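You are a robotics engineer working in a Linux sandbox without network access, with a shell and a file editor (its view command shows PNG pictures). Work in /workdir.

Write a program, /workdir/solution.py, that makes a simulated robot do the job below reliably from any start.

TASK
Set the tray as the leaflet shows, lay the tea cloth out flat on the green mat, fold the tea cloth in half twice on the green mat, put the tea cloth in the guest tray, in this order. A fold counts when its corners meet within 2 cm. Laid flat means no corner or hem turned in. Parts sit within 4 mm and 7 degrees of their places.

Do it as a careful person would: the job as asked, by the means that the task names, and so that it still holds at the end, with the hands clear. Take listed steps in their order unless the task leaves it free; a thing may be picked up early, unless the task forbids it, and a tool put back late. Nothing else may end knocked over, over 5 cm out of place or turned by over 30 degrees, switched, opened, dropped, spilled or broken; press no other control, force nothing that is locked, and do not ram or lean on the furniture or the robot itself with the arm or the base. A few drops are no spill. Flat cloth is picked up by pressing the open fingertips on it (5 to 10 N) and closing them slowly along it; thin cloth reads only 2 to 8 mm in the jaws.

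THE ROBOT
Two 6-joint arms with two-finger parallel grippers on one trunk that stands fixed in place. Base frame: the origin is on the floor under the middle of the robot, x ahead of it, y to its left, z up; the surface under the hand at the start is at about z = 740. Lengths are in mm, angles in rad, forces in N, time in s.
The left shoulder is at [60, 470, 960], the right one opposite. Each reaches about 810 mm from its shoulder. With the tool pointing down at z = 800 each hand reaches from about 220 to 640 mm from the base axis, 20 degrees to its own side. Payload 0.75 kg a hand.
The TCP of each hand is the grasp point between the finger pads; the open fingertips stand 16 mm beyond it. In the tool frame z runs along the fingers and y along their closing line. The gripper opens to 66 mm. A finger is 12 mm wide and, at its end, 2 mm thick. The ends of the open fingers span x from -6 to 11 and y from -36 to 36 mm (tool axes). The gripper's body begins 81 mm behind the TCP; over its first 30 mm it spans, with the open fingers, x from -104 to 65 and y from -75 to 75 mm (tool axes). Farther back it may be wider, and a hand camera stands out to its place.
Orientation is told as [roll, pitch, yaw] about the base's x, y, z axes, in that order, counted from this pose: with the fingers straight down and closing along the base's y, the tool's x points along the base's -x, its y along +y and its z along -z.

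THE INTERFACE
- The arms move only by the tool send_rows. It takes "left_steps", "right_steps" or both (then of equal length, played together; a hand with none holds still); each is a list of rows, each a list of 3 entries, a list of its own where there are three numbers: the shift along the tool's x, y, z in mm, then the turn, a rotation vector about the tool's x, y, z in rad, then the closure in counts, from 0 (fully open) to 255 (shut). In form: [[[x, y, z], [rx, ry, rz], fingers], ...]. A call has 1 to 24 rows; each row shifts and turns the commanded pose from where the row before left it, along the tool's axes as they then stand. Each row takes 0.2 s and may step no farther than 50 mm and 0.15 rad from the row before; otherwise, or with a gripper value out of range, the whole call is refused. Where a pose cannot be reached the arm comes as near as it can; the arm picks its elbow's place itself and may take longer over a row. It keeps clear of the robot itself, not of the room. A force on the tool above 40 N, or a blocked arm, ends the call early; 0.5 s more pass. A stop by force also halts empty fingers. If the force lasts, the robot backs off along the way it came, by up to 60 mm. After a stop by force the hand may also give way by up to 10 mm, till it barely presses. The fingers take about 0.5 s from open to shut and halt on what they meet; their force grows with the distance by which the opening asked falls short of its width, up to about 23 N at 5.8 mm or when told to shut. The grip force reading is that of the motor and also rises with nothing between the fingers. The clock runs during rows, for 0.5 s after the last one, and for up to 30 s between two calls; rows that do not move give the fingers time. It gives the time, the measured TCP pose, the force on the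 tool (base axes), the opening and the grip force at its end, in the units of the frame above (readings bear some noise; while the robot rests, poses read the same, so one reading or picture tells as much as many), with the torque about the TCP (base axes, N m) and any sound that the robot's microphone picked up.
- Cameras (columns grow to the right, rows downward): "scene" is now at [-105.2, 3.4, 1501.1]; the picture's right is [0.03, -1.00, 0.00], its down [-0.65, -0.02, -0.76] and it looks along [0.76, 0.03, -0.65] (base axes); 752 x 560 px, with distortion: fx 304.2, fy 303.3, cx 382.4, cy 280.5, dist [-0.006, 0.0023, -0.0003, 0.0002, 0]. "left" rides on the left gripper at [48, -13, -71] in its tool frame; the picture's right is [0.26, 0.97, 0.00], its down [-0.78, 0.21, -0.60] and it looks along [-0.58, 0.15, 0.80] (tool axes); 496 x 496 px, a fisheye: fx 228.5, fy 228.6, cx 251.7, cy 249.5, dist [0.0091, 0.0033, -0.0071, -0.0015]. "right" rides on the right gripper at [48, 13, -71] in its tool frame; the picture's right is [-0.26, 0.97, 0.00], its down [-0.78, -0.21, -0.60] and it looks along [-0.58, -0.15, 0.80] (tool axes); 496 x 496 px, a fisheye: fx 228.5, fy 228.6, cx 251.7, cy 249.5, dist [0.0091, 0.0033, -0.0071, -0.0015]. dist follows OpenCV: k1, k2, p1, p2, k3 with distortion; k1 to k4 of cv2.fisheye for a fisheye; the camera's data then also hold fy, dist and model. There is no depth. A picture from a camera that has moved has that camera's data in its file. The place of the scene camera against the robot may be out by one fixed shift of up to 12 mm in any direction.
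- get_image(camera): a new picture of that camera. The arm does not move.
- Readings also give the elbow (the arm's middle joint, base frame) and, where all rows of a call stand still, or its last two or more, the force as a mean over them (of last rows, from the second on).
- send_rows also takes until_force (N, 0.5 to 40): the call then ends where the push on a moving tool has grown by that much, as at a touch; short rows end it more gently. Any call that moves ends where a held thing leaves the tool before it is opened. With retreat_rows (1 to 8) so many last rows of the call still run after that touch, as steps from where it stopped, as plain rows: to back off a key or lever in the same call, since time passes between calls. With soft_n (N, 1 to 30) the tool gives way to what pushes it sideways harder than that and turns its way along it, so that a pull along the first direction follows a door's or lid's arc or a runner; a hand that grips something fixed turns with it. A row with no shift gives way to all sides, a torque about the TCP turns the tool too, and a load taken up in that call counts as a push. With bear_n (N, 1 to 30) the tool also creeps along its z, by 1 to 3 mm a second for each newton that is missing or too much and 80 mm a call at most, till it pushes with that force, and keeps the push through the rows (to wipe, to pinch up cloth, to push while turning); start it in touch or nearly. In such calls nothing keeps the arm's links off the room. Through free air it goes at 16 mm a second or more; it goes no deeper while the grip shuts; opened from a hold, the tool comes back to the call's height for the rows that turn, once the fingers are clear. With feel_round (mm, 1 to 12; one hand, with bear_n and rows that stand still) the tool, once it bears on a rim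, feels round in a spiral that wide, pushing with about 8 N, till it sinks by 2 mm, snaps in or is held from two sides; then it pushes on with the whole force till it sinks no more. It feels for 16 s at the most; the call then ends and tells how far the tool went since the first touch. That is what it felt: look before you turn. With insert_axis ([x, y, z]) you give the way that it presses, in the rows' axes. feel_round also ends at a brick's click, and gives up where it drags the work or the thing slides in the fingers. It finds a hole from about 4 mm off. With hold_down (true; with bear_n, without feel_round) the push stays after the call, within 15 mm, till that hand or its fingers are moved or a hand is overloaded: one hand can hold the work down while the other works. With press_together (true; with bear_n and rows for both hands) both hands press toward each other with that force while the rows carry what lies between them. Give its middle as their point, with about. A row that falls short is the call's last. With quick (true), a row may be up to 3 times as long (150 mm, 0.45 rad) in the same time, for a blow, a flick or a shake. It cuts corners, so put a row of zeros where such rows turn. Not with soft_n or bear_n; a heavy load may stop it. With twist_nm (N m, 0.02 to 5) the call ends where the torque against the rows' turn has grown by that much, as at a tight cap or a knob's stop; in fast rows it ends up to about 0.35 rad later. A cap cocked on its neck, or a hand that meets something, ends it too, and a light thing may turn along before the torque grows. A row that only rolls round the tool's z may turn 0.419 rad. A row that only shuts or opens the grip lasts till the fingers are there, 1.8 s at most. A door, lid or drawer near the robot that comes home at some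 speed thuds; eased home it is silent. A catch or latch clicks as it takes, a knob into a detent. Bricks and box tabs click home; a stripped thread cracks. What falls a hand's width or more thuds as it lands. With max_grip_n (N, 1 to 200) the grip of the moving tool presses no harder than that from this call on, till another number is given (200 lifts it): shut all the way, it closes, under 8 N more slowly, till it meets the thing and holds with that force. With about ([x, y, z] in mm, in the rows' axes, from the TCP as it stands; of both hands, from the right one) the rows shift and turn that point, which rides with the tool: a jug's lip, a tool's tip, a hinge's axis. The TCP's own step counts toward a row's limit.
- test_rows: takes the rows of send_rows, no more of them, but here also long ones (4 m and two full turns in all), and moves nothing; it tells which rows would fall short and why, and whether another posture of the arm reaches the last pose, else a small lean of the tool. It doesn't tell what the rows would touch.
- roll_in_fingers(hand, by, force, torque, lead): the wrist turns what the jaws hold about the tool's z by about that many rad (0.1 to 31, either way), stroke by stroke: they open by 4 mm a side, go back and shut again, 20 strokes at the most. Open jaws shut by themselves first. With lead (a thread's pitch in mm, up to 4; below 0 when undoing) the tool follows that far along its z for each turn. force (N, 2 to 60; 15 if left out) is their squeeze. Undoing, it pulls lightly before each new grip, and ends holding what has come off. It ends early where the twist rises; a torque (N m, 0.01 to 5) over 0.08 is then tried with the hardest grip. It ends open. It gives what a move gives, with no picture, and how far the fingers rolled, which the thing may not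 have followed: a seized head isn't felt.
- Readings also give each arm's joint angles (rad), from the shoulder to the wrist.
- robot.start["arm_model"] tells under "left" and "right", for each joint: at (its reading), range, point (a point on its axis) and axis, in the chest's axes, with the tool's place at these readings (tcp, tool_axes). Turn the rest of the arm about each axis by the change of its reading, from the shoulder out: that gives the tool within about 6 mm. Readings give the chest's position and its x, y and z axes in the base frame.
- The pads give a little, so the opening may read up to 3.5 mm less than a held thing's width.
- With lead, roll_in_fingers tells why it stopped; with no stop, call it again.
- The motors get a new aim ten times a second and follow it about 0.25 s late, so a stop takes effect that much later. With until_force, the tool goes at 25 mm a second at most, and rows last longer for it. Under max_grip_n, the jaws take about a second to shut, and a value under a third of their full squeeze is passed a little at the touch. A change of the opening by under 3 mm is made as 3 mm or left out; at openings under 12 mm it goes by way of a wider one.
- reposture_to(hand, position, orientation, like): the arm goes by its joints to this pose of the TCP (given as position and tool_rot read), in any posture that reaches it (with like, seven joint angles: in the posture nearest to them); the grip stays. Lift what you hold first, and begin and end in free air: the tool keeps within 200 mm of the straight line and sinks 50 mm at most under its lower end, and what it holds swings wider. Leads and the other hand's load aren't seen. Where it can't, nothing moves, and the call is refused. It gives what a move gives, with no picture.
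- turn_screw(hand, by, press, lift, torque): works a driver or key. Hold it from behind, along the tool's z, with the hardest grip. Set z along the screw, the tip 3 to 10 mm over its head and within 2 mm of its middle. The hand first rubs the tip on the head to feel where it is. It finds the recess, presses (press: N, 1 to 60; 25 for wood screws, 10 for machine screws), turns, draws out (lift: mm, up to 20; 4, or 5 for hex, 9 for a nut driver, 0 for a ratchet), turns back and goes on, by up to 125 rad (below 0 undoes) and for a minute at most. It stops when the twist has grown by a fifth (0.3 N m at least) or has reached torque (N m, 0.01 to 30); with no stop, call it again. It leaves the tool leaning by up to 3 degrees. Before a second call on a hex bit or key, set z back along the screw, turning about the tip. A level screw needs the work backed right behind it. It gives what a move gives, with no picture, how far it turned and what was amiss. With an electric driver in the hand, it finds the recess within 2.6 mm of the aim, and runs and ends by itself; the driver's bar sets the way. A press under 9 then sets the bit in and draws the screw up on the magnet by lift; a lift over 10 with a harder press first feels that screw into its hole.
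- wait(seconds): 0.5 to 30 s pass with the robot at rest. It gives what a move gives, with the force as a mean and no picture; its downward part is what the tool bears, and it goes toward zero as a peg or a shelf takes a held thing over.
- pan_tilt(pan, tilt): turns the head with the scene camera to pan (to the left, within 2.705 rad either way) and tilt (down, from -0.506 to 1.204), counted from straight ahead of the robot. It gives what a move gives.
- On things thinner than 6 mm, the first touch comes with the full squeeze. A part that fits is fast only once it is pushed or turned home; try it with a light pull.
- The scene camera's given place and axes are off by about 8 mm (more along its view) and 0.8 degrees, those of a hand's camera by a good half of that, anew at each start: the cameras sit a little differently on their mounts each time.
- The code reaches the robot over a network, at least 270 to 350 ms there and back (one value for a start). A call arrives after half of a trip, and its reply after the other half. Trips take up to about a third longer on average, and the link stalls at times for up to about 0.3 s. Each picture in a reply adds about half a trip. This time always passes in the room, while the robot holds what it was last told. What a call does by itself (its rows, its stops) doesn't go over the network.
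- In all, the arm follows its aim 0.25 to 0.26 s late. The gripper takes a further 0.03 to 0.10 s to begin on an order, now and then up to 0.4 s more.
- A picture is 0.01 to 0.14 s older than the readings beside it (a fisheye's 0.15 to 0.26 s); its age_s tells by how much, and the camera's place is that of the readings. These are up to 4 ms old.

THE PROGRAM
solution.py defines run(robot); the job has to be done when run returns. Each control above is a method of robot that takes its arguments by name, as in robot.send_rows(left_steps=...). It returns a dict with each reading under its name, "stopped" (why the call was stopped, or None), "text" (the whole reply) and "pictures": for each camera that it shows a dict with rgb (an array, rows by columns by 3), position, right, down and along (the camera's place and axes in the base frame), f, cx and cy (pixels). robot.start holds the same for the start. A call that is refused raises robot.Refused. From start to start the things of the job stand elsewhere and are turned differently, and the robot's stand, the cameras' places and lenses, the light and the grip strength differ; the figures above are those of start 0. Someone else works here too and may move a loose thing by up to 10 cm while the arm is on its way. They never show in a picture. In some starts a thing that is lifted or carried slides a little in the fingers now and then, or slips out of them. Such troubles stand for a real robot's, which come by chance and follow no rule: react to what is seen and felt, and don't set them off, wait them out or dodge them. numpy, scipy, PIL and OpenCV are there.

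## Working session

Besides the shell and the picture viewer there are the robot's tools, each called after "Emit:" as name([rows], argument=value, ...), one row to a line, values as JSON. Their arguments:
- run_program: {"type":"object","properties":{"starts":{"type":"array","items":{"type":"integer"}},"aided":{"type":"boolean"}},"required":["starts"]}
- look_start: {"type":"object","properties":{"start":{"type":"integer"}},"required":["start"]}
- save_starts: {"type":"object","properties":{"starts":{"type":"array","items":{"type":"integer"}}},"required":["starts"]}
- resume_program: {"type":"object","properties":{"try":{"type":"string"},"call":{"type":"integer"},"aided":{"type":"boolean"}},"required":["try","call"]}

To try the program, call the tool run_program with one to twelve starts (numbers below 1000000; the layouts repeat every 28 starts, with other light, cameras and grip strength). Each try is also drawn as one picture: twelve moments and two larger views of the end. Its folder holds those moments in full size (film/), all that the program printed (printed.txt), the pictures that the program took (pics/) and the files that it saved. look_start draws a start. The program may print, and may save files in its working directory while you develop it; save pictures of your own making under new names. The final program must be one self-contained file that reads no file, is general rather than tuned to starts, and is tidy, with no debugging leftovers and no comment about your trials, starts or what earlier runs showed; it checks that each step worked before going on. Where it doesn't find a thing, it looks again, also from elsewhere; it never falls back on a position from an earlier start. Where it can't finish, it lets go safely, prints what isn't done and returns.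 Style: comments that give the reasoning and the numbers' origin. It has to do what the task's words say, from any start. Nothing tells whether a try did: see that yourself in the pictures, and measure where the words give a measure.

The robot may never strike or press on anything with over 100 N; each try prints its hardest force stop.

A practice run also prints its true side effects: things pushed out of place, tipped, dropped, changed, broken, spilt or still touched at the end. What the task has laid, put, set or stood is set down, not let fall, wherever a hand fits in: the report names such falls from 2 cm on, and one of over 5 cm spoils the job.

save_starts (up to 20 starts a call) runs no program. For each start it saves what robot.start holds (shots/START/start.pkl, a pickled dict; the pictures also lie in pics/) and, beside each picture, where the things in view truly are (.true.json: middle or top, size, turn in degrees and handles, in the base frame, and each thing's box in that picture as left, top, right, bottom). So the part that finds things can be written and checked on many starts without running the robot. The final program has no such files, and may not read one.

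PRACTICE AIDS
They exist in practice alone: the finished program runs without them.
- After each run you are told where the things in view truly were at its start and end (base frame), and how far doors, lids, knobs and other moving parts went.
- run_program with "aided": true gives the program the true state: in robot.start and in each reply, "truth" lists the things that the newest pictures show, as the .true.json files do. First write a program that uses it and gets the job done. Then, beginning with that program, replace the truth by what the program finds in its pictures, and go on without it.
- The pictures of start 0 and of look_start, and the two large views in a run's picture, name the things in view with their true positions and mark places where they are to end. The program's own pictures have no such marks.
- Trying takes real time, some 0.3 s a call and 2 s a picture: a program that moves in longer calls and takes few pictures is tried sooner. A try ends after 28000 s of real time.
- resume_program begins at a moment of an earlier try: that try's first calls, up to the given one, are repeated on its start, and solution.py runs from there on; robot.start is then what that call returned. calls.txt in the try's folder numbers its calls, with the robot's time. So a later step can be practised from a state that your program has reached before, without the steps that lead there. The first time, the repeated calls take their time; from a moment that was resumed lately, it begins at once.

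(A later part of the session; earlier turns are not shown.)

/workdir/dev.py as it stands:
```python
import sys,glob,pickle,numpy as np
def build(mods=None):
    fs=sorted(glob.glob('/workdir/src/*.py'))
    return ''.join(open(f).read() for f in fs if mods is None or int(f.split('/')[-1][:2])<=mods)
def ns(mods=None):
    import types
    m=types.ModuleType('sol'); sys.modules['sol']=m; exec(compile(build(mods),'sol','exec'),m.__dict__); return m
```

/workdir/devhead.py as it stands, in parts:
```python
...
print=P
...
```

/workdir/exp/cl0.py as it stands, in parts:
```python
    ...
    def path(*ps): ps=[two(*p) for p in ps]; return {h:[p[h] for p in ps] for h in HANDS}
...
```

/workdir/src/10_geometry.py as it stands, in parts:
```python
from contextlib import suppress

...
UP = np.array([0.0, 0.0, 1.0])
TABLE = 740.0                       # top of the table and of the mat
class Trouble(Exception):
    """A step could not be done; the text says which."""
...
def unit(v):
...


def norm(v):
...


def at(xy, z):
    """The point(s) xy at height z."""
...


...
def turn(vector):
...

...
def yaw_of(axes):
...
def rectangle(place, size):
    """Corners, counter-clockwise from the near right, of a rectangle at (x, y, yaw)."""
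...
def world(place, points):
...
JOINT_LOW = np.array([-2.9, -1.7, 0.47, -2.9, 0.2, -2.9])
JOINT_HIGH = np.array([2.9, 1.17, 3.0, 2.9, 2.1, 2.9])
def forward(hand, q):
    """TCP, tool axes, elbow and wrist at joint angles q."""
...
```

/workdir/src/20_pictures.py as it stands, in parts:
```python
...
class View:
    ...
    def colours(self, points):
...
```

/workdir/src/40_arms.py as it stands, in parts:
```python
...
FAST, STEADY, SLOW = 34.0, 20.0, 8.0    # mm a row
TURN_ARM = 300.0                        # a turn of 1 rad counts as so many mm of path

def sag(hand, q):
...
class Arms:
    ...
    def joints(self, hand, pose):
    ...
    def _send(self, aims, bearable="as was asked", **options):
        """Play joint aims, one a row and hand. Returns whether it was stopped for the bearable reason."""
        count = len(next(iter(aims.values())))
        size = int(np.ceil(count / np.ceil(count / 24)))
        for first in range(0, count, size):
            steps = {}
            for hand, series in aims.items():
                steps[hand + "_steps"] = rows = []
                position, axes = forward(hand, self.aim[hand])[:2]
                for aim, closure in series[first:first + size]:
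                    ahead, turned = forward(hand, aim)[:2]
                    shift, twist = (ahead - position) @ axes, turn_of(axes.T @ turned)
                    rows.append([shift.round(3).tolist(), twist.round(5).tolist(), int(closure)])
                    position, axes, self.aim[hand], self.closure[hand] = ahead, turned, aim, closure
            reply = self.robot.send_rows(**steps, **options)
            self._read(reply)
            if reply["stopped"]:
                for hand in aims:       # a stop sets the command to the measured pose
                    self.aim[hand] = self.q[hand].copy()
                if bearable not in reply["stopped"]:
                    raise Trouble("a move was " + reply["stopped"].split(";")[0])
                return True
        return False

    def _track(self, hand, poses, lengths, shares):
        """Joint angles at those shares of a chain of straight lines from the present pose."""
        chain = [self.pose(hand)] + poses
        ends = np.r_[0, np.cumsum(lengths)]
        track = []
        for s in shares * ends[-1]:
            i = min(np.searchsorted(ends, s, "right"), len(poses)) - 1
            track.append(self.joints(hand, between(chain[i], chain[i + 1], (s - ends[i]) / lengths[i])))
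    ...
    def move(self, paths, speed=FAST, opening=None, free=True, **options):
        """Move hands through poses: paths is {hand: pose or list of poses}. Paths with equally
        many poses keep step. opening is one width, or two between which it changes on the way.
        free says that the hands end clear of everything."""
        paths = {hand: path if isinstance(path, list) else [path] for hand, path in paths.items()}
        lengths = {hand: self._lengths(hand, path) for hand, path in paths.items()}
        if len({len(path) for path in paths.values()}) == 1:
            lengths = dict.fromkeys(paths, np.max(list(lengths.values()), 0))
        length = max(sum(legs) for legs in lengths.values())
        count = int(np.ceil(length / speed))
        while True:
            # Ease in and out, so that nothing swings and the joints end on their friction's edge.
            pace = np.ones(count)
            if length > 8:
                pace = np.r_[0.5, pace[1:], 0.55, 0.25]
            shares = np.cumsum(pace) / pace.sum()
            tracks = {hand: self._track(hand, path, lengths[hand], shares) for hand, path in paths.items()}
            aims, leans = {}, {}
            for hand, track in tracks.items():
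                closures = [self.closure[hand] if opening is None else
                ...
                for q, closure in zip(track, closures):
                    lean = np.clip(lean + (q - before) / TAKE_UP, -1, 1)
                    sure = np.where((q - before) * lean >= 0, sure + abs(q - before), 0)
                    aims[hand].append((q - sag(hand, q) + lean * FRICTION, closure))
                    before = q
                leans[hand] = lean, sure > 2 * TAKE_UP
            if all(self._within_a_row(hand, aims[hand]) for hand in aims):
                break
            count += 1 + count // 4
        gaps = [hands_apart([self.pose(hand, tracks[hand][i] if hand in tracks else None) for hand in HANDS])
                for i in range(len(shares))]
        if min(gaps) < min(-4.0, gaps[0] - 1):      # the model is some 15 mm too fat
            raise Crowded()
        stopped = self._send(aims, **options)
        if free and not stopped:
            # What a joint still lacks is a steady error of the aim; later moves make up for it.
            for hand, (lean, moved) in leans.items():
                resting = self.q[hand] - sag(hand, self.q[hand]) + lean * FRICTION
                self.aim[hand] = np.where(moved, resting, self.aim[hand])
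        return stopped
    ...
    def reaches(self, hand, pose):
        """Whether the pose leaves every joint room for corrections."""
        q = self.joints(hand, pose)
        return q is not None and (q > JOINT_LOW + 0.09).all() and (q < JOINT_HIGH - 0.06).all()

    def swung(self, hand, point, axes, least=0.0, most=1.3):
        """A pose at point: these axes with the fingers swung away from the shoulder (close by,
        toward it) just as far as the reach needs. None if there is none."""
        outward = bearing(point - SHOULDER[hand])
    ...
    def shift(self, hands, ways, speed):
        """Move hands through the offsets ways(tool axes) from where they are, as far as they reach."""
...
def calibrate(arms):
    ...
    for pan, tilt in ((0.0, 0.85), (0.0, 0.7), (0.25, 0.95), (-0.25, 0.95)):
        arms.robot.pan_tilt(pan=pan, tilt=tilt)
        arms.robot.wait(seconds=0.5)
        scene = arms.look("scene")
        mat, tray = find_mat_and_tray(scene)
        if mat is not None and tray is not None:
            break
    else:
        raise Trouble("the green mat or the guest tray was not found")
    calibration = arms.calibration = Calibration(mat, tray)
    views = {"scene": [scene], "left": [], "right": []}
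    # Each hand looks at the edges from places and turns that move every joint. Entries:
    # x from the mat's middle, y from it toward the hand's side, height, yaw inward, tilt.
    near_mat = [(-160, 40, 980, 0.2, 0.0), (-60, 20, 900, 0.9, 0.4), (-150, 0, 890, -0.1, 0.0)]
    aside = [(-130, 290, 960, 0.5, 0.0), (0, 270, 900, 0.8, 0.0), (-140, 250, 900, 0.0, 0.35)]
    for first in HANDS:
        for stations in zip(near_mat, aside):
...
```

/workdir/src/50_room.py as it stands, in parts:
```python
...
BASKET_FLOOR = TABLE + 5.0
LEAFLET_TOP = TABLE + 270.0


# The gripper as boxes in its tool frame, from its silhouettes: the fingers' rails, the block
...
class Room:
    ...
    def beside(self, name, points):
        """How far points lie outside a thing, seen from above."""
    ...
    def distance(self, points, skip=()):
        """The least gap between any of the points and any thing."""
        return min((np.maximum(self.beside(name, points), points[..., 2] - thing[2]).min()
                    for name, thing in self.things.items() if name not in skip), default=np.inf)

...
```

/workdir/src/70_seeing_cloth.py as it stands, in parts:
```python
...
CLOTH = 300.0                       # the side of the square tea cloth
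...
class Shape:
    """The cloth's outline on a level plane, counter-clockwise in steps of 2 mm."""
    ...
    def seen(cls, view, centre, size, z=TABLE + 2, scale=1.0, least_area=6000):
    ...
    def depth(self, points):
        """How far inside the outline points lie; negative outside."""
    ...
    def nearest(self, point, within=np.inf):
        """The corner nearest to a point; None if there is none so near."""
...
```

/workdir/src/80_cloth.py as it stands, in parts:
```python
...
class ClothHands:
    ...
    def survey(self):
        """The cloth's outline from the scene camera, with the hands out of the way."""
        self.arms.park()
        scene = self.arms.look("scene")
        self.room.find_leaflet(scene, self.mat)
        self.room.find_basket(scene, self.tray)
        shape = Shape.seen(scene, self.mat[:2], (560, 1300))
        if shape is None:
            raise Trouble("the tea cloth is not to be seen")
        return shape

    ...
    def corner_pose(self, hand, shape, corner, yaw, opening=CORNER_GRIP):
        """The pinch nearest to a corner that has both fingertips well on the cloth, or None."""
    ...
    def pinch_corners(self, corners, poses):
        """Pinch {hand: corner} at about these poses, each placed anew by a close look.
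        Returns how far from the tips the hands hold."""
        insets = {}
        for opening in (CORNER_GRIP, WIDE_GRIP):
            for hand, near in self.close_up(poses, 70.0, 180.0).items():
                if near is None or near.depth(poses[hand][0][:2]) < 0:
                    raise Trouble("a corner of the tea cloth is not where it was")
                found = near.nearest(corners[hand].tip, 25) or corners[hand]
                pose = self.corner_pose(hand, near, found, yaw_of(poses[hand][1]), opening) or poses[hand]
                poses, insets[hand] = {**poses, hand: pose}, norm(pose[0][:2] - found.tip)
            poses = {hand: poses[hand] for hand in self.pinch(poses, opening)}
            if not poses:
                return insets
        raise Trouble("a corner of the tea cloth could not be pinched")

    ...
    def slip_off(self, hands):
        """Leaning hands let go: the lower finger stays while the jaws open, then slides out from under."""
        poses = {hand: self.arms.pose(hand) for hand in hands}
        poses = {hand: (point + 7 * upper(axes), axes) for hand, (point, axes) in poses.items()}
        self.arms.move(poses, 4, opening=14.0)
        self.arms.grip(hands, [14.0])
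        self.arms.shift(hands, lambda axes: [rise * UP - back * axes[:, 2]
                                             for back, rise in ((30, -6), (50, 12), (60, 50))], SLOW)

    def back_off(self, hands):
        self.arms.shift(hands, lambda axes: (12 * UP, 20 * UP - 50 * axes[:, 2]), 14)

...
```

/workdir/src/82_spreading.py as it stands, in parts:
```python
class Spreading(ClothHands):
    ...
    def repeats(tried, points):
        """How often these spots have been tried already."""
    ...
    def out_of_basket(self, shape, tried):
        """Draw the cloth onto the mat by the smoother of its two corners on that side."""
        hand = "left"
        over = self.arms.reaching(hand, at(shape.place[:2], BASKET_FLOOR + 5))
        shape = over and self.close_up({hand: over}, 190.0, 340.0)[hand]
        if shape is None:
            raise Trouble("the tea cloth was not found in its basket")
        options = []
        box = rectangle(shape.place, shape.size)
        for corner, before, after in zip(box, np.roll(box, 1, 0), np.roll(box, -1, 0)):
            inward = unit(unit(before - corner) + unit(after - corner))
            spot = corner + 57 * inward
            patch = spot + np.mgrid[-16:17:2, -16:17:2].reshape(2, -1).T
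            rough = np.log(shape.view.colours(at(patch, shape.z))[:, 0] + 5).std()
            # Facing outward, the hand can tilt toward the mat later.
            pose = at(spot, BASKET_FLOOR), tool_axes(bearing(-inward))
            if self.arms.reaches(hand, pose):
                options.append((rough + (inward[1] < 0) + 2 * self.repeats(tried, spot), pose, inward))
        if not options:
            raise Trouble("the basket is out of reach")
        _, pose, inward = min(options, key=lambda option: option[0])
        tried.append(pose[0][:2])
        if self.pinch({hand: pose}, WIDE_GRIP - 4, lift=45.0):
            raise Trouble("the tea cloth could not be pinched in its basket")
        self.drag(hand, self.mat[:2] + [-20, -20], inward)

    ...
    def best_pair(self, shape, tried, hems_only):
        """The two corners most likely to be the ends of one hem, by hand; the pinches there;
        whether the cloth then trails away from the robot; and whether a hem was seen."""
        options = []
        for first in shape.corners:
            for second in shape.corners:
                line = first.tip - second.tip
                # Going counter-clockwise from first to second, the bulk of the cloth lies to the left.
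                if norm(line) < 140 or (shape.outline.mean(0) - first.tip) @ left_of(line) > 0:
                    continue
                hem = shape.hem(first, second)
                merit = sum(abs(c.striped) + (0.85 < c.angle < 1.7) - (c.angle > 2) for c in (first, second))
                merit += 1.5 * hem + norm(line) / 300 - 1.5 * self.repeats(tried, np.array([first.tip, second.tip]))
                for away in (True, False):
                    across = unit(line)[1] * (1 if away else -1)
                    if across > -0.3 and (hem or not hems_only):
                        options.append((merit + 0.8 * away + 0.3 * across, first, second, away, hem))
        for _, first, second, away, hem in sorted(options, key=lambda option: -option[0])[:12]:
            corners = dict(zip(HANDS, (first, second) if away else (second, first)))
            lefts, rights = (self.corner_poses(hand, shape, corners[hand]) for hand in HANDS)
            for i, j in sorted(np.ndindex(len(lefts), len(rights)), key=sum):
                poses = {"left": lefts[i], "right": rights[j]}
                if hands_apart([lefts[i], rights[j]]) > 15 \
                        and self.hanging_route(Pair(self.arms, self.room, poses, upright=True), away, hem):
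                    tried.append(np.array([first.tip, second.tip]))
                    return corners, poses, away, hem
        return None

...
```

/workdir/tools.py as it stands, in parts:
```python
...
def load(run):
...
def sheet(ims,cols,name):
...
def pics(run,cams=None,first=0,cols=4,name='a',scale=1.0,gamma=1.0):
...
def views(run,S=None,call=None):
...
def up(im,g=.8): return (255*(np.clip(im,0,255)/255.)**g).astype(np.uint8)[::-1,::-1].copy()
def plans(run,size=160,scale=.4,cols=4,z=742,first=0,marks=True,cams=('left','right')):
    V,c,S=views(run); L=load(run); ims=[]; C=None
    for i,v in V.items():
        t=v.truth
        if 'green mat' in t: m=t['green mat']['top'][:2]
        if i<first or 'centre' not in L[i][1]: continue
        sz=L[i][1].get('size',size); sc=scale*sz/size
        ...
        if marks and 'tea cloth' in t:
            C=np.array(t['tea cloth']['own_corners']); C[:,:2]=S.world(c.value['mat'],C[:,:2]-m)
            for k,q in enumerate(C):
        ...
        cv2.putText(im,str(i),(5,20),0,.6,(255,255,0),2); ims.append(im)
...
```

```bash
cd /workdir; python3 - <<'EOF'
import re
p='src/40_arms.py'; s=open(p).read()
s=s.replace('''                return True
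        return False

    def _track''','''                return True
            short = re.findall(r"short by ([\\d.]+) mm", reply["text"])
            if short:
                for hand in aims:       # the command now lies where the arm got to
                    self.aim[hand] = self.q[hand] - sag(hand, self.q[hand])
                if max(map(float, short)) > 12:
                    raise Trouble("an arm fell short of its aim")
        return False

    def _track''')
s=s.replace('''        count = int(np.ceil(length / speed))
        while True:
''','''        count = int(np.ceil(length / speed))
        for _ in range(9):
''')
s=s.replace('''            count += 1 + count // 4
''','''            count += 1 + count // 4
        else:
            raise Trouble("a wrist would have to spin round on the way")
''')
s=s.replace('''        q = self.joints(hand, pose)
        return q is not None and (q > JOINT_LOW + 0.09).all() and (q < JOINT_HIGH - 0.06).all()
''','''        q = self.joints(hand, pose)
        if q is None or (q < JOINT_LOW + 0.09).any() or (q > JOINT_HIGH - 0.06).any():
            return False
        wrist = forward(hand, q)[3]
        return wrist[0] > TRUNK_FRONT or abs(wrist[1]) > TRUNK_SIDE
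''')
s=s.replace('''TURN_ARM = 300.0 ''','''TRUNK_FRONT, TRUNK_SIDE = 183.0, 330.0  # the robot keeps its wrists out of this space
TURN_ARM = 300.0 ''')
open(p,'w').write(s)
p='src/10_geometry.py'; s=open(p).read()
s=s.replace('from contextlib import suppress','import re\nfrom contextlib import suppress')
open(p,'w').write(s)
p='src/80_cloth.py'; s=open(p).read()
old=s[s.index("        self.arms.shift(hands, lambda axes: [rise * UP - back * axes[:, 2]"):s.index("    def back_off")]
new='''        # They right themselves as they back away, or the wrists would meet the trunk.
        paths = {hand: [self.arms.swung(hand, point + rise * UP - back * unit(at(axes[:, 2], 0.0)),
                                        turn(righted * unit(np.cross(UP, axes[:, 2]))) @ axes)
                        for back, rise, righted in ((20, 16, 0.12), (33, 48, 0.25), (36, 95, 0.3))]
                 for hand, (point, axes) in poses.items()}
        self.arms.move({hand: [pose for pose in path if pose] for hand, path in paths.items() if any(path)}, SLOW)

'''
s=s.replace(old,new); open(p,'w').write(s)
EOF
cat > /tmp/t4.py <<'EOF'
from tools import *
import dev
S=dev.ns(); np.set_printoptions(precision=2,suppress=True,linewidth=200); ims=[]
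z=np.array([np.sin(.73),0,-np.cos(.73)]); print(S.turn(.3*S.unit(np.cross(S.UP,z)))@z)
for run in ['083_start%d/'%s for s in (1,2,8,9,14,16,17,18,21,22,26)]:
    V,c,_=views(run,S)
    i0=[i for i,v in V.items() if i>30 and v.name=='left'][0]; v=V[i0]; T=[w for i,w in V.items() if w.name=='scene' and i<i0][-1].truth; m=T['green mat']['top'][:2]
    C=np.array(T['tea cloth']['own_corners'],float); C[:,:2]=S.world(c.value['mat'],C[:,:2]-m); ctr=C[:,:2].mean(0)
    sh=S.Shape.seen(v,ctr,340.,750,340/400,1000); box=S.rectangle(sh.place,sh.size); out=[]
    g=np.moveaxis(np.mgrid[-130:130:.8,-130:130:.8],0,-1); im=up(v.colours(S.at(ctr+g,752)),.6)
    for corner,b,a in zip(box,np.roll(box,1,0),np.roll(box,-1,0)):
        inward=S.unit(S.unit(b-corner)+S.unit(a-corner)); r=[]
        for ins in (30,36,42):
            patch=corner+ins*inward+np.mgrid[-12:13:2,-12:13:2].reshape(2,-1).T
            col=v.colours(S.at(patch,750)); r.append(np.log(col[:,2]+5).std())
        patch=corner+45*inward+np.mgrid[-22:23:2,-22:23:2].reshape(2,-1).T; col=np.log(v.colours(S.at(patch,750))[:,2]+5); r.append(np.percentile(col,60)-np.percentile(col,8))
        out.append((int(np.argmin(S.norm(C[:,:2]-corner))),np.array(r)))
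        u=(130-(corner+57*inward-ctr))/.8; cv2.circle(im,(int(u[1]),int(u[0])),3,(255,0,0),2)
    print(run,sh.size.round(),*out)
    for j,q in enumerate(C[:,:2]-ctr): u=(130-q)/.8; cv2.putText(im,str(j),(int(u[1]),int(u[0])),0,.5,(255,255,0),1)
    cv2.putText(im,run,(5,15),0,.5,(255,255,0),1); ims.append(im)
sheet(ims,4,'a')
EOF
cp /tmp/t4.py t4.py; timeout 250 python3 t4.py 2>&1
```

```text
[ 0.42  0.   -0.91]
083_start1/ [165. 188.] (1, array([0.43, 0.26, 0.09, 0.82], dtype=float32)) (2, array([0.59, 0.34, 0.26, 1.02], dtype=float32)) (3, array([0.12, 0.1 , 0.1 , 0.23], dtype=float32)) (0, array([0.36, 0.38, 0.36, 0.68], dtype=float32))
083_start2/ [165. 189.] (1, array([0.41, 0.23, 0.07, 0.73], dtype=float32)) (2, array([0.52, 0.29, 0.25, 0.91], dtype=float32)) (3, array([0.11, 0.05, 0.07, 0.25], dtype=float32)) (0, array([0.34, 0.36, 0.34, 0.64], dtype=float32))
083_start8/ [165. 191.] (1, array([0.41, 0.26, 0.1 , 0.84], dtype=float32)) (2, array([0.51, 0.32, 0.22, 0.89], dtype=float32)) (3, array([0.12, 0.07, 0.11, 0.3 ], dtype=float32)) (0, array([0.35, 0.36, 0.33, 0.64], dtype=float32))
083_start9/ [166. 189.] (1, array([0.42, 0.25, 0.08, 0.77], dtype=float32)) (2, array([0.58, 0.31, 0.27, 1.02], dtype=float32)) (3, array([0.12, 0.05, 0.06, 0.28], dtype=float32)) (0, array([0.33, 0.35, 0.33, 0.64], dtype=float32))
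083_start14/ [165. 187.] (1, array([0.41, 0.22, 0.07, 0.7 ], dtype=float32)) (2, array([0.53, 0.28, 0.3 , 0.87], dtype=float32)) (3, array([0.13, 0.06, 0.09, 0.32], dtype=float32)) (0, array([0.32, 0.32, 0.31, 0.57], dtype=float32))
083_start16/ [167. 188.] (1, array([0.41, 0.26, 0.09, 0.82], dtype=float32)) (2, array([0.59, 0.34, 0.29, 1.  ], dtype=float32)) (3, array([0.15, 0.06, 0.06, 0.21], dtype=float32)) (0, array([0.34, 0.35, 0.34, 0.59], dtype=float32))
083_start17/ [168. 187.] (1, array([0.4 , 0.28, 0.1 , 0.83], dtype=float32)) (2, array([0.59, 0.38, 0.26, 0.95], dtype=float32)) (3, array([0.11, 0.06, 0.06, 0.16], dtype=float32)) (0, array([0.31, 0.33, 0.32, 0.52], dtype=float32))
083_start18/ [165. 188.] (1, array([0.43, 0.24, 0.08, 0.79], dtype=float32)) (2, array([0.54, 0.31, 0.24, 1.  ], dtype=float32)) (3, array([0.2 , 0.09, 0.07, 0.31], dtype=float32)) (0, array([0.4 , 0.41, 0.38, 0.71], dtype=float32))
083_start21/ [166. 188.] (1, array([0.41, 0.25, 0.08, 0.78], dtype=float32)) (2, array([0.59, 0.34, 0.26, 0.99], dtype=float32)) (3, array([0.13, 0.08, 0.06, 0.14], dtype=float32)) (0, array([0.28, 0.29, 0.28, 0.51], dtype=float32))
083_start22/ [165. 187.] (1, array([0.41, 0.2 , 0.06, 0.67], dtype=float32)) (2, array([0.58, 0.29, 0.25, 0.91], dtype=float32)) (3, array([0.13, 0.09, 0.11, 0.37], dtype=float32)) (0, array([0.35, 0.35, 0.33, 0.6 ], dtype=float32))
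083_start26/ [165. 189.] (1, array([0.41, 0.24, 0.08, 0.73], dtype=float32)) (2, array([0.56, 0.32, 0.27, 0.98], dtype=float32)) (3, array([0.1 , 0.07, 0.06, 0.13], dtype=float32)) (0, array([0.29, 0.3 , 0.29, 0.54], dtype=float32))
```

View /workdir/v/a.png

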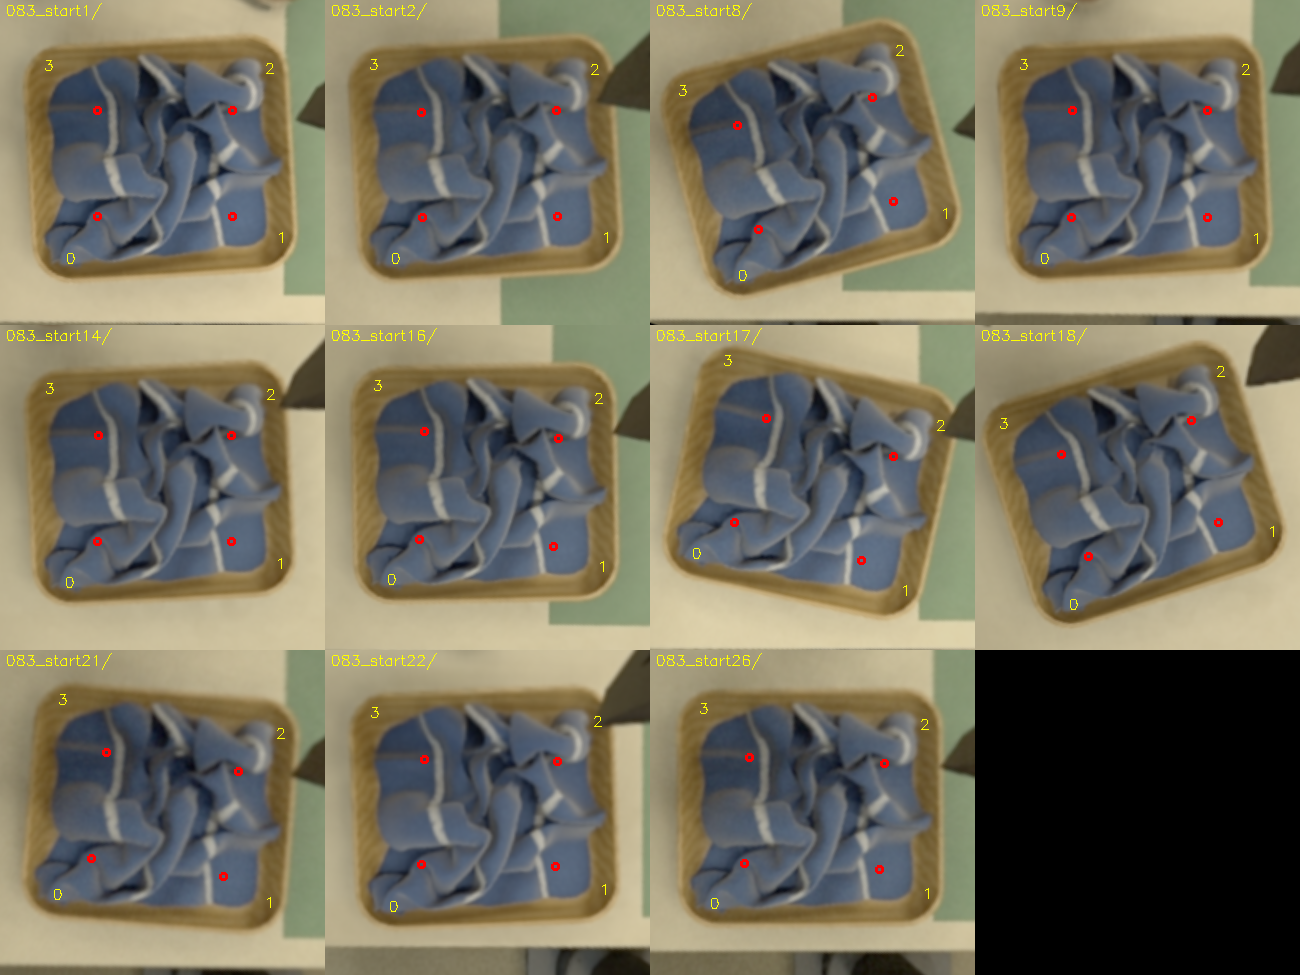

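```bash
cd /workdir; python3 - <<'EOF'
p='src/82_spreading.py'; s=open(p).read()
s=s.replace('''            patch = spot + np.mgrid[-16:17:2, -16:17:2].reshape(2, -1).T
            rough = np.log(shape.view.colours(at(patch, shape.z))[:, 0] + 5).std()
''','''            # Blue hardly tells the stripes from the ground, so its changes are the shadows of folds.
            patch = corner + 45 * inward + np.mgrid[-12:13:2, -12:13:2].reshape(2, -1).T
            rough = np.log(shape.view.colours(at(patch, shape.z))[:, 2] + 5).std()
''')
s=s.replace('''                merit += 1.5 * hem + norm(line) / 300 - 1.5 * self.repeats(tried, np.array([first.tip, second.tip]))
''','''                # Corners farther apart than a hem is long are the ends of a diagonal.
                merit += 1.5 * hem + (norm(line) / CLOTH if norm(line) < CLOTH + 12 else -3)
                merit -= 1.5 * self.repeats(tried, np.array([first.tip, second.tip]))
''')
open(p,'w').write(s)
p='src/80_cloth.py'; s=open(p).read()
s=s.replace('''                if near is None or near.depth(poses[hand][0][:2]) < 0:
                    raise Trouble("a corner of the tea cloth is not where it was")
                found = near.nearest(corners[hand].tip, 25) or corners[hand]
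                pose = self.corner_pose(hand, near, found, yaw_of(poses[hand][1]), opening) or poses[hand]
''','''                # A corner that stands up shows elsewhere from here than from the scene camera.
                on_cloth = near is not None and near.depth(poses[hand][0][:2]) > 0
                found = near and (near.nearest(corners[hand].tip, 25 if on_cloth else 45) or corners[hand])
                pose = found and self.corner_pose(hand, near, found, yaw_of(poses[hand][1]), opening)
                if not pose and not on_cloth:
                    raise Trouble("a corner of the tea cloth is not where it was")
                pose = pose or poses[hand]
''')
open(p,'w').write(s)
p='src/50_room.py'; s=open(p).read()
s=s.replace('''        return min((np.maximum(self.beside(name, points), points[..., 2] - thing[2]).min()
''','''        return min((np.maximum(self.beside(name, points) - SPARE.get(name, 0), points[..., 2] - thing[2]).min()
''')
s=s.replace('''LEAFLET_TOP = TABLE + 270.0
''','''LEAFLET_TOP = TABLE + 270.0
SPARE = {"basket": 7.0}     # known from the scene camera alone, and light enough to be swept away
''')
open(p,'w').write(s)
EOF
cat runs/003*/out.txt | head -30; python3 - <<'EOF'
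from tools import *
import glob
print(glob.glob('runs/003*')); print(pics('003',cols=4,scale=.66))
EOF
python3 -c "
import json
d=json.load(open('shots/0/pics/000_scene.true.json')) if __import__('os').path.exists('shots/0/pics/000_scene.true.json') else None
print(d)"; ls shots/0 shots/0/*
```

```text
['runs/003_start0']
{'time_s': 0.0, 'things': [{'name': 'drip bowl', 'centre': [538.0, 494.0, 755.0], 'size': [56.0, 55.0, 30.0], 'yaw': 112.0, 'tilt': 0, 'foot_top_z': [740.0, 770.0], 'box': [222, 312, 243, 330]}, {'name': 'tea mug', 'centre': [589.0, 247.0, 777.0], 'size': [56.0, 56.0, 74.0], 'yaw': 169.0, 'tilt': 0, 'foot_top_z': [740.0, 814.0], 'box': [302, 293, 323, 321]}, {'name': 'tea infuser', 'centre': [747.0, 346.0, 764.0], 'size': [56.0, 56.0, 49.0], 'yaw': 168.0, 'tilt': 0, 'foot_top_z': [740.0, 789.0], 'box': [286, 268, 302, 287]}, {'name': 'mug lid', 'centre': [633.0, 352.0, 754.0], 'size': [56.0, 56.0, 28.0], 'yaw': -1.0, 'tilt': 0, 'foot_top_z': [740.0, 768.0], 'box': [278, 298, 295, 310]}, {'name': 'tea cloth', 'centre': [417.0, 321.0, 760.0], 'corners': [[331.0, 248.0, 749.0], [478.0, 221.0, 745.0], [513.0, 392.0, 745.0], [363.0, 422.0, 763.0]], 'top_z': 791.0, 'own_corners': [[359.0, 416.0, 750.0], [331.0, 248.0, 749.0], [463.0, 222.0, 745.0], [513.0, 392.0, 745.0]], 'lies_open': 0.32, 'box': [233, 329, 314, 383]}, {'name': 'green mat', 'top': [465.0, 30.0, 740.0], 'size': [400.0, 380.0], 'yaw': -90.0}, {'name': 'tray', 'top': [413.0, -300.0, 746.0], 'size': [190.0, 190.0], 'yaw': -90.0}, {'name': 'bamboo basket', 'centre': [418.0, 321.0, 755.0], 'size': [200.0, 180.0, 30.0], 'yaw': -102.0, 'tilt': 0, 'foot_top_z': [740.0, 770.0], 'box': [229, 324, 317, 387]}, {'name': 'guest tray', 'centre': [460.0, -300.0, 748.0], 'size': [300.0, 206.0, 16.0], 'yaw':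 180.0, 'tilt': 0, 'foot_top_z': [740.0, 756.0], 'box': [447, 310, 545, 399]}]}
shots/0/start.pkl

shots/0:
pics
start.pkl

shots/0/pics:
000_left.json
000_left.png
000_left.true.json
000_right.json
000_right.png
000_right.true.json
000_scene.json
000_scene.png
000_scene.true.jsoncat: 'runs/003*/out.txt': No such file or directory
Traceback (most recent call last):
  File "<stdin>", line 3, in <module>
  File "/workdir/tools.py", line 37, in pics
    sheet(ims,cols,name); return idx
    ~~~~~^^^^^^^^^^^^^^^
  File "/workdir/tools.py", line 23, in sheet
    h=max(i.shape[0] for i in ims); w=max(i.shape[1] for i in ims); rows=-(-len(ims)//cols)
ValueError: max() iterable argument is empty
```

View /workdir/v/a.png

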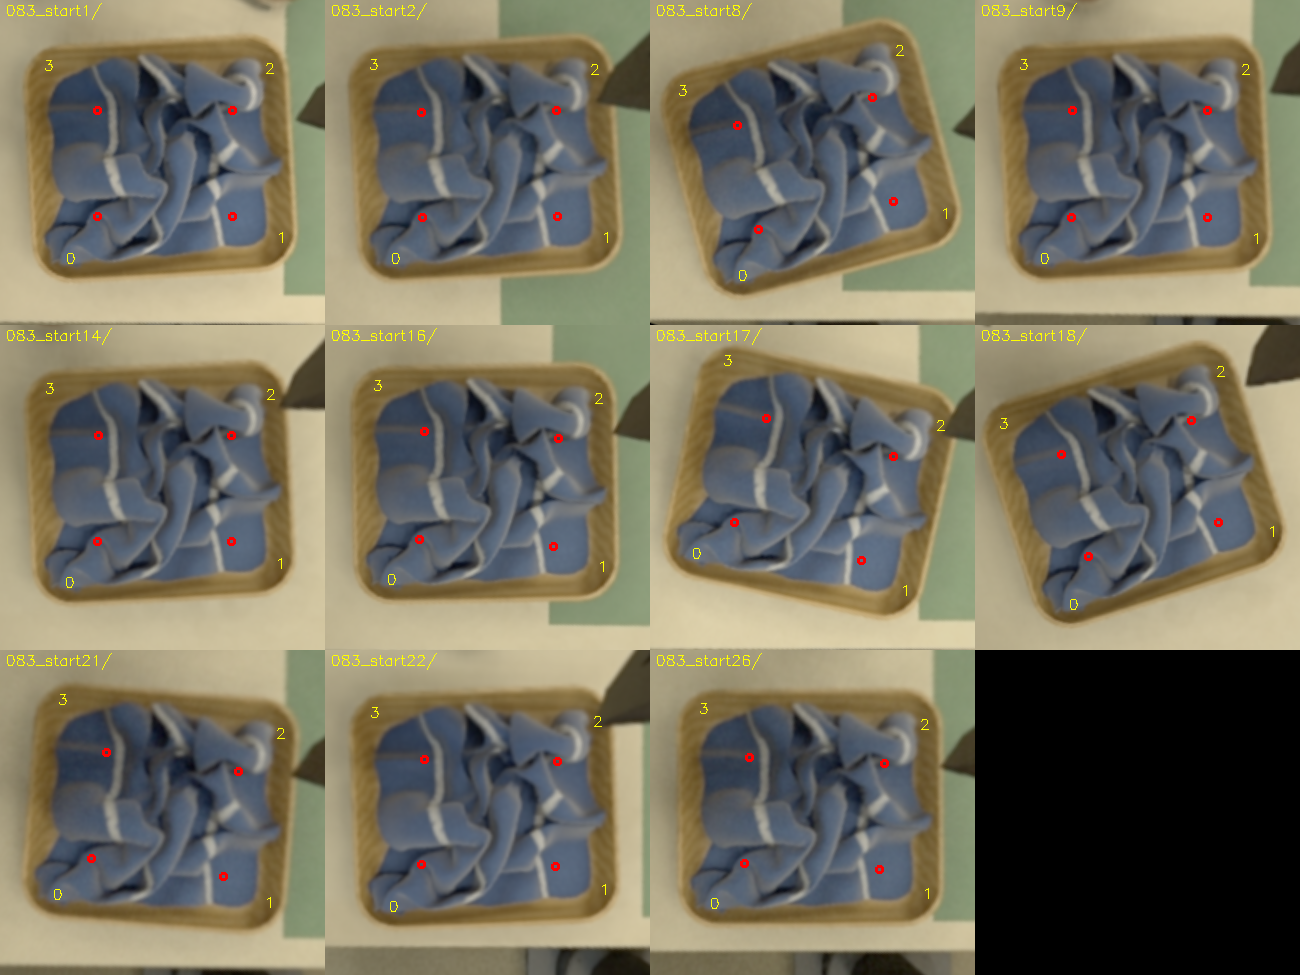

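View /workdir/start0/pics/000_scene.png

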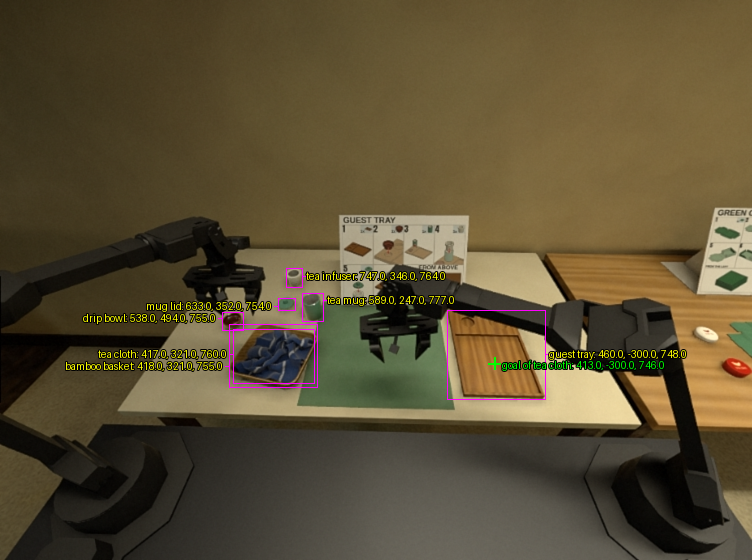

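```bash
cd /workdir; ls runs/003_start0 runs/003_start0/pics | head -60; python3 - <<'EOF'
from tools import *
fs=sorted(glob.glob('runs/003_start0/pics/*.png')+glob.glob('runs/003_start0/pics/*.jpg'))
fs=[f for f in fs if 'scene' not in f]
print(len(fs))
ims=[]
for f in fs[:20]:
    im=np.array(Image.open(f).convert('RGB')); im=cv2.resize(im,(330,330),interpolation=cv2.INTER_AREA); cv2.putText(im,f.split('/')[-1],(5,20),0,.5,(255,255,0),1); ims.append(im)
sheet(ims,5,'a')
EOF
```

```text
runs/003_start0:
calls.txt
film
film.png
log.pkl
pics
printed.txt
solution.py

runs/003_start0/pics:
000_left.json
000_left.png
000_right.json
000_right.png
000_scene.json
000_scene.png
003_scene.json
003_scene.png
005_right.json
005_right.png
006_left.json
006_left.png
009_right.json
009_right.png
010_left.json
010_left.png
012_right.json
012_right.png
013_left.json
013_left.png
016_right.json
016_right.png
017_left.json
017_left.png
019_right.json
019_right.png
020_left.json
020_left.png
023_right.json
023_right.png
024_left.json
024_left.png
026_right.json
026_right.png
15
```

View /workdir/v/a.png

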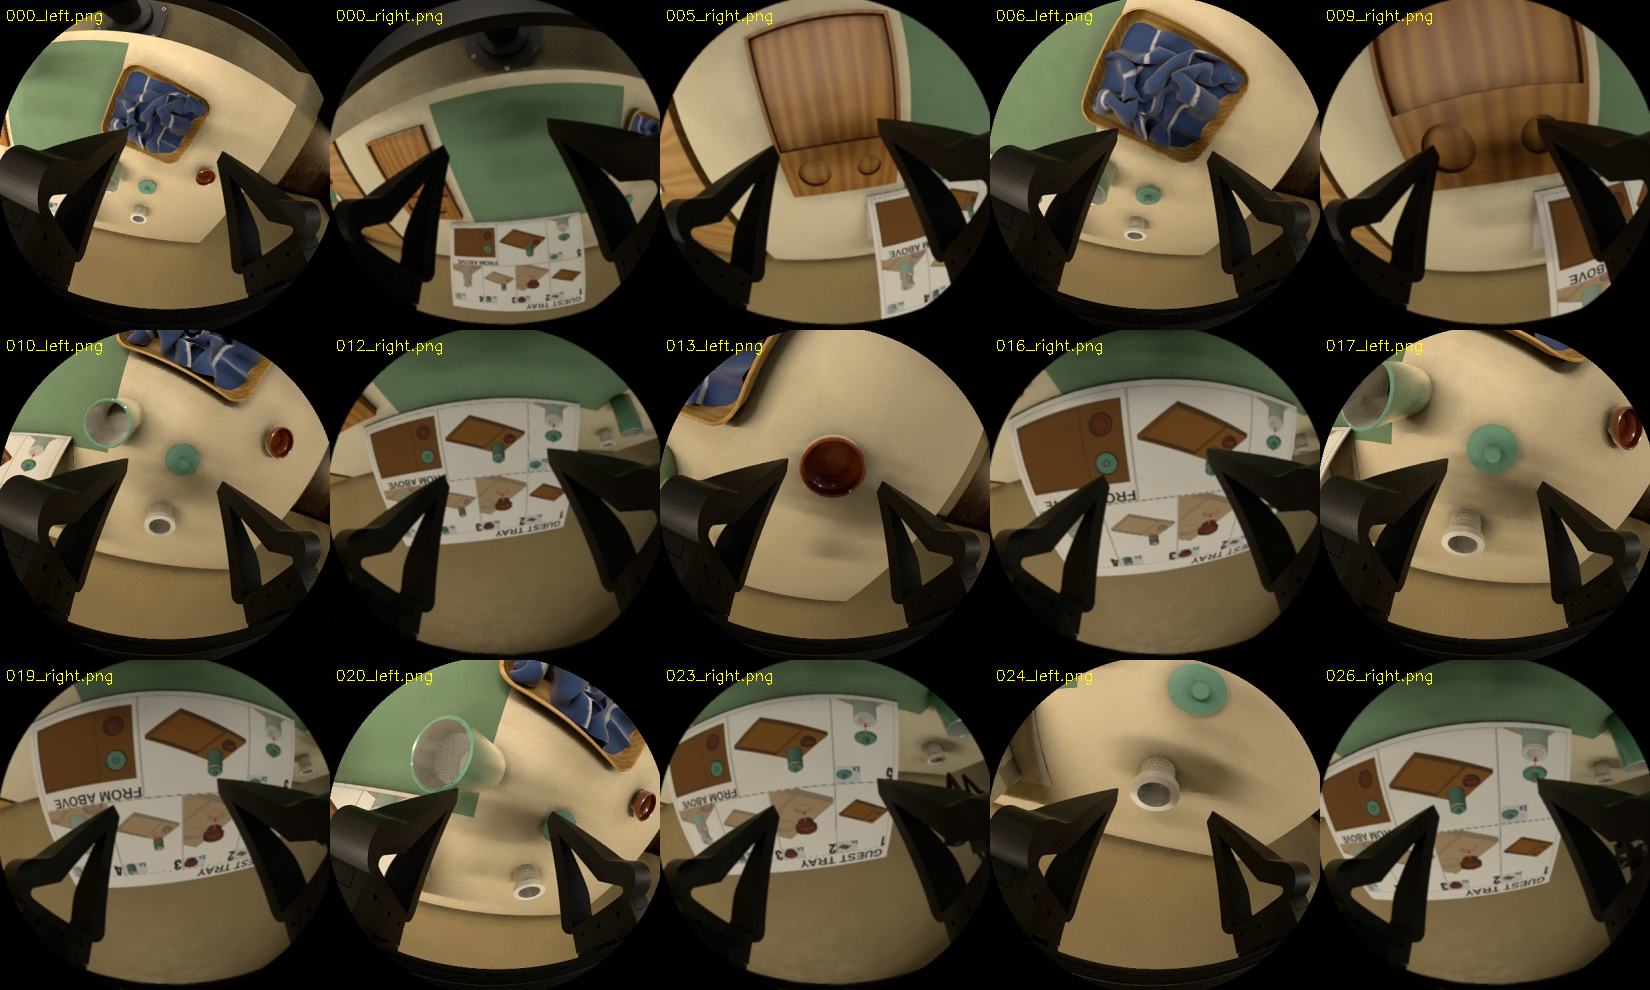

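```bash
cd /workdir; python3 - <<'EOF'
from tools import *
def crop(f,x,y,r,g=.7):
    im=np.array(Image.open('runs/003_start0/pics/'+f+'.png').convert('RGB')); k=496/330
    x,y=int(x*k),int(y*k); im=im[max(y-r,0):y+r,max(x-r,0):x+r][::-1,::-1]
    return cv2.resize((255*(im/255.)**g).astype(np.uint8),(400,400),interpolation=cv2.INTER_CUBIC)
ims=[crop('013_left',172,137,70),crop('020_left',125,95,85),crop('017_left',172,118,55),crop('024_left',165,120,55),crop('017_left',145,200,50),crop('009_right',165,140,130),crop('005_right',180,165,90),crop('016_right',85,110,85),crop('023_right',205,75,60),crop('026_right',215,85,55),crop('026_right',135,180,70),crop('010_left',280,112,35)]
sheet(ims,4,'a')
EOF
```

```text
(no output)
```

View /workdir/v/a.png

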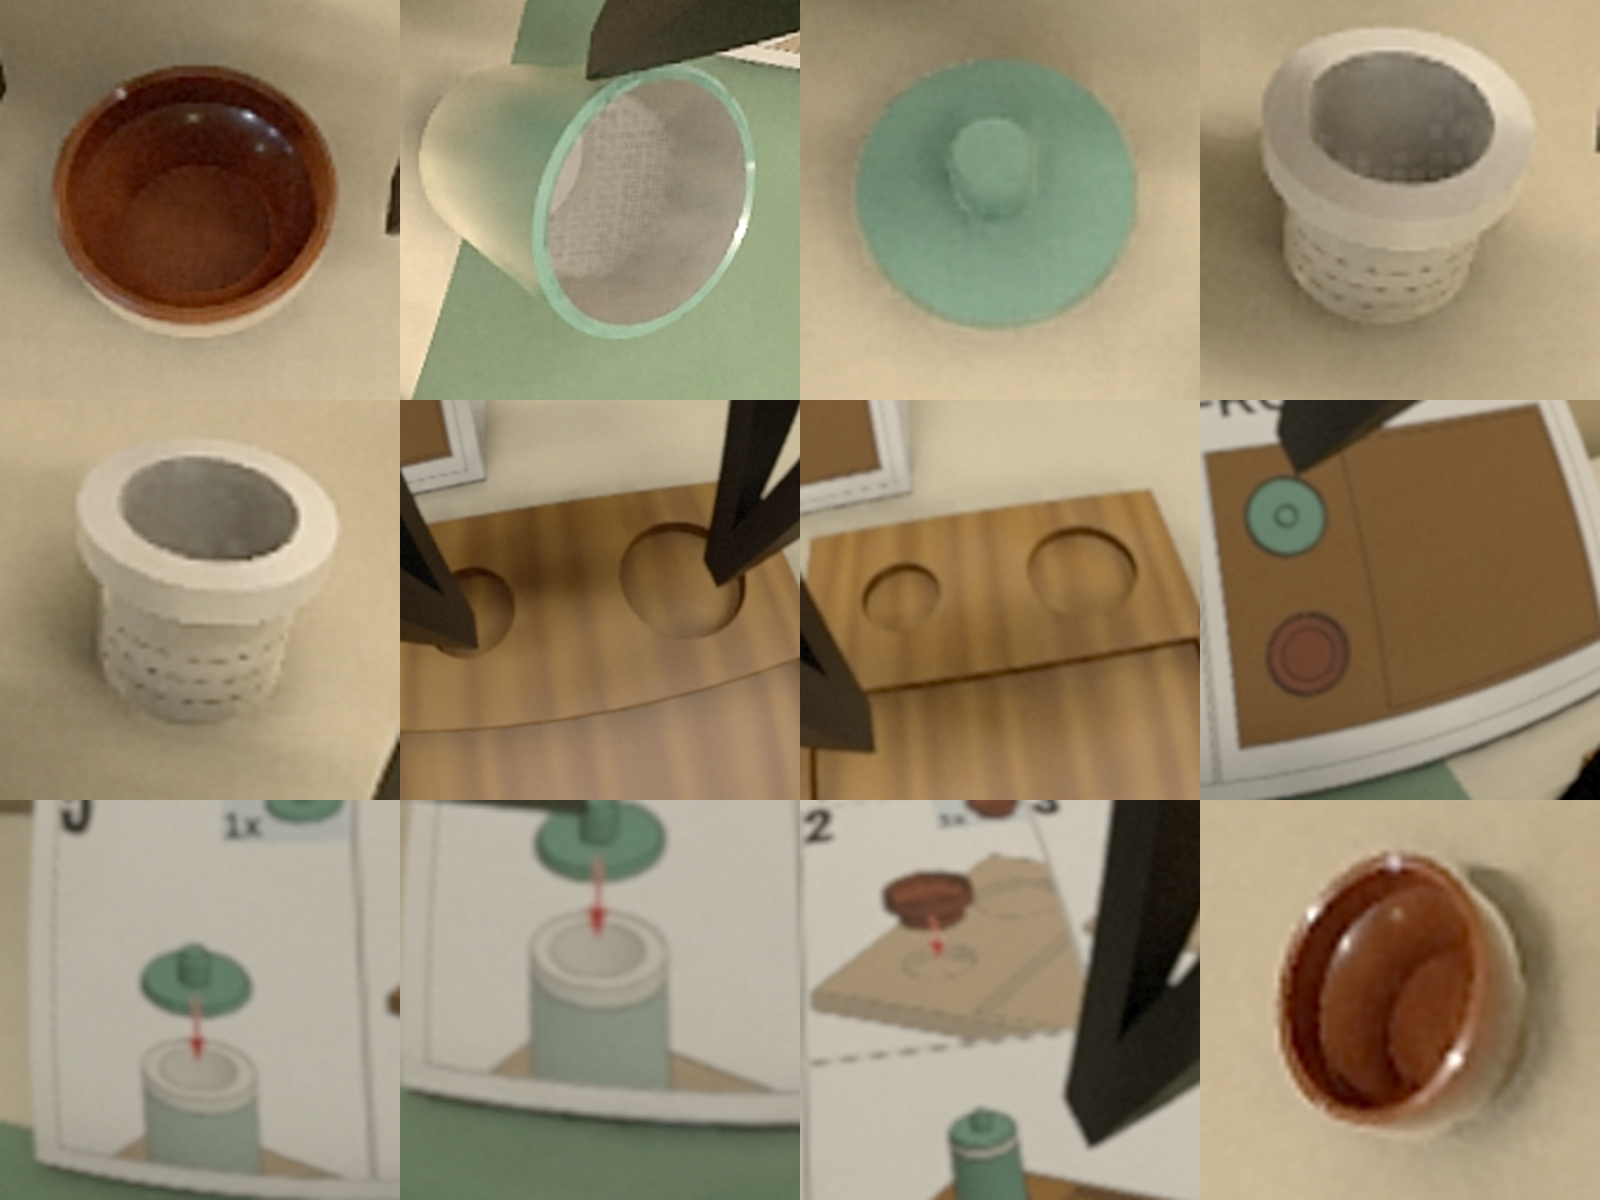

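```bash
cd /workdir; cat > /tmp/t5.py <<'EOF'
from tools import *
import os
ds=[d for d in sorted(glob.glob('runs/*')) if os.path.exists(d+'/log.pkl') and (d[5:8] in('083','035','032','033','034') or int(d[5:8])<24)]
for d in ds:
    try: L=pickle.load(open(d+'/log.pkl','rb'))
    except Exception as e: continue
    last={}; ev=[]; pos={}
    for i,e in enumerate(L):
        r=e[-1] if isinstance(e,tuple) else e
        if not isinstance(r,dict): continue
        for h in('left','right'): pos[h]=r.get(h+'_position',pos.get(h))
        for t in r.get('truth') or []:
            if t['name'] in('tea cloth','green mat','tray'): continue
            c=np.array(t.get('centre',[0,0,0]))
            if t['name'] in last and np.linalg.norm(c-last[t['name']][1])>6: ev.append((t['name'],last[t['name']][0],i,last[t['name']][1].tolist(),c.tolist()))
            last[t['name']]=i,c
    if ev: print(d,ev[:3])
print(len(ds))
EOF
cp /tmp/t5.py t5.py; timeout 500 python3 t5.py 2>&1 | cut -c1-330; cat runs/083_start9/printed.txt | tail -8
```

```text
runs/003_start0 [('tea mug', 15, 16, [589.0, 247.0, 777.0], [571.0, 208.0, 785.0]), ('tea mug', 18, 19, [571.0, 209.0, 785.0], [583.0, 228.0, 777.0])]
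runs/004_start0 [('bamboo basket', 22, 23, [419.0, 321.0, 755.0], [410.0, 313.0, 755.0])]
runs/009_start14 [('bamboo basket', 2, 3, [394.0, 307.0, 755.0], [395.0, 307.0, 762.0]), ('bamboo basket', 4, 5, [395.0, 307.0, 762.0], [395.0, 307.0, 755.0]), ('bamboo basket', 10, 11, [395.0, 307.0, 755.0], [397.0, 308.0, 764.0])]
runs/032_start8 [('bamboo basket', 34, 35, [382.0, 160.0, 755.0], [383.0, 158.0, 761.0])]
runs/035_start1 [('bamboo basket', 49, 50, [385.0, 235.0, 755.0], [386.0, 232.0, 766.0]), ('bamboo basket', 52, 53, [386.0, 232.0, 764.0], [386.0, 233.0, 755.0])]
runs/035_start16 [('bamboo basket', 49, 50, [390.0, 285.0, 755.0], [390.0, 283.0, 765.0]), ('bamboo basket', 52, 53, [390.0, 283.0, 763.0], [390.0, 283.0, 755.0])]
runs/035_start2 [('bamboo basket', 34, 35, [368.0, 294.0, 755.0], [368.0, 292.0, 762.0])]
runs/035_start26 [('bamboo basket', 34, 35, [367.0, 235.0, 755.0], [369.0, 225.0, 755.0])]
runs/083_start1 [('bamboo basket', 108, 109, [386.0, 234.0, 755.0], [380.0, 239.0, 755.0]), ('bamboo basket', 195, 196, [378.0, 235.0, 755.0], [380.0, 241.0, 755.0]), ('bamboo basket', 196, 197, [380.0, 241.0, 755.0], [374.0, 222.0, 755.0])]
runs/083_start2 [('bamboo basket', 154, 155, [370.0, 302.0, 755.0], [383.0, 316.0, 755.0]), ('bamboo basket', 179, 180, [383.0, 317.0, 755.0], [389.0, 321.0, 755.0])]
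runs/083_start21 [('bamboo basket', 129, 130, [380.0, 235.0, 755.0], [386.0, 249.0, 755.0])]
59
```

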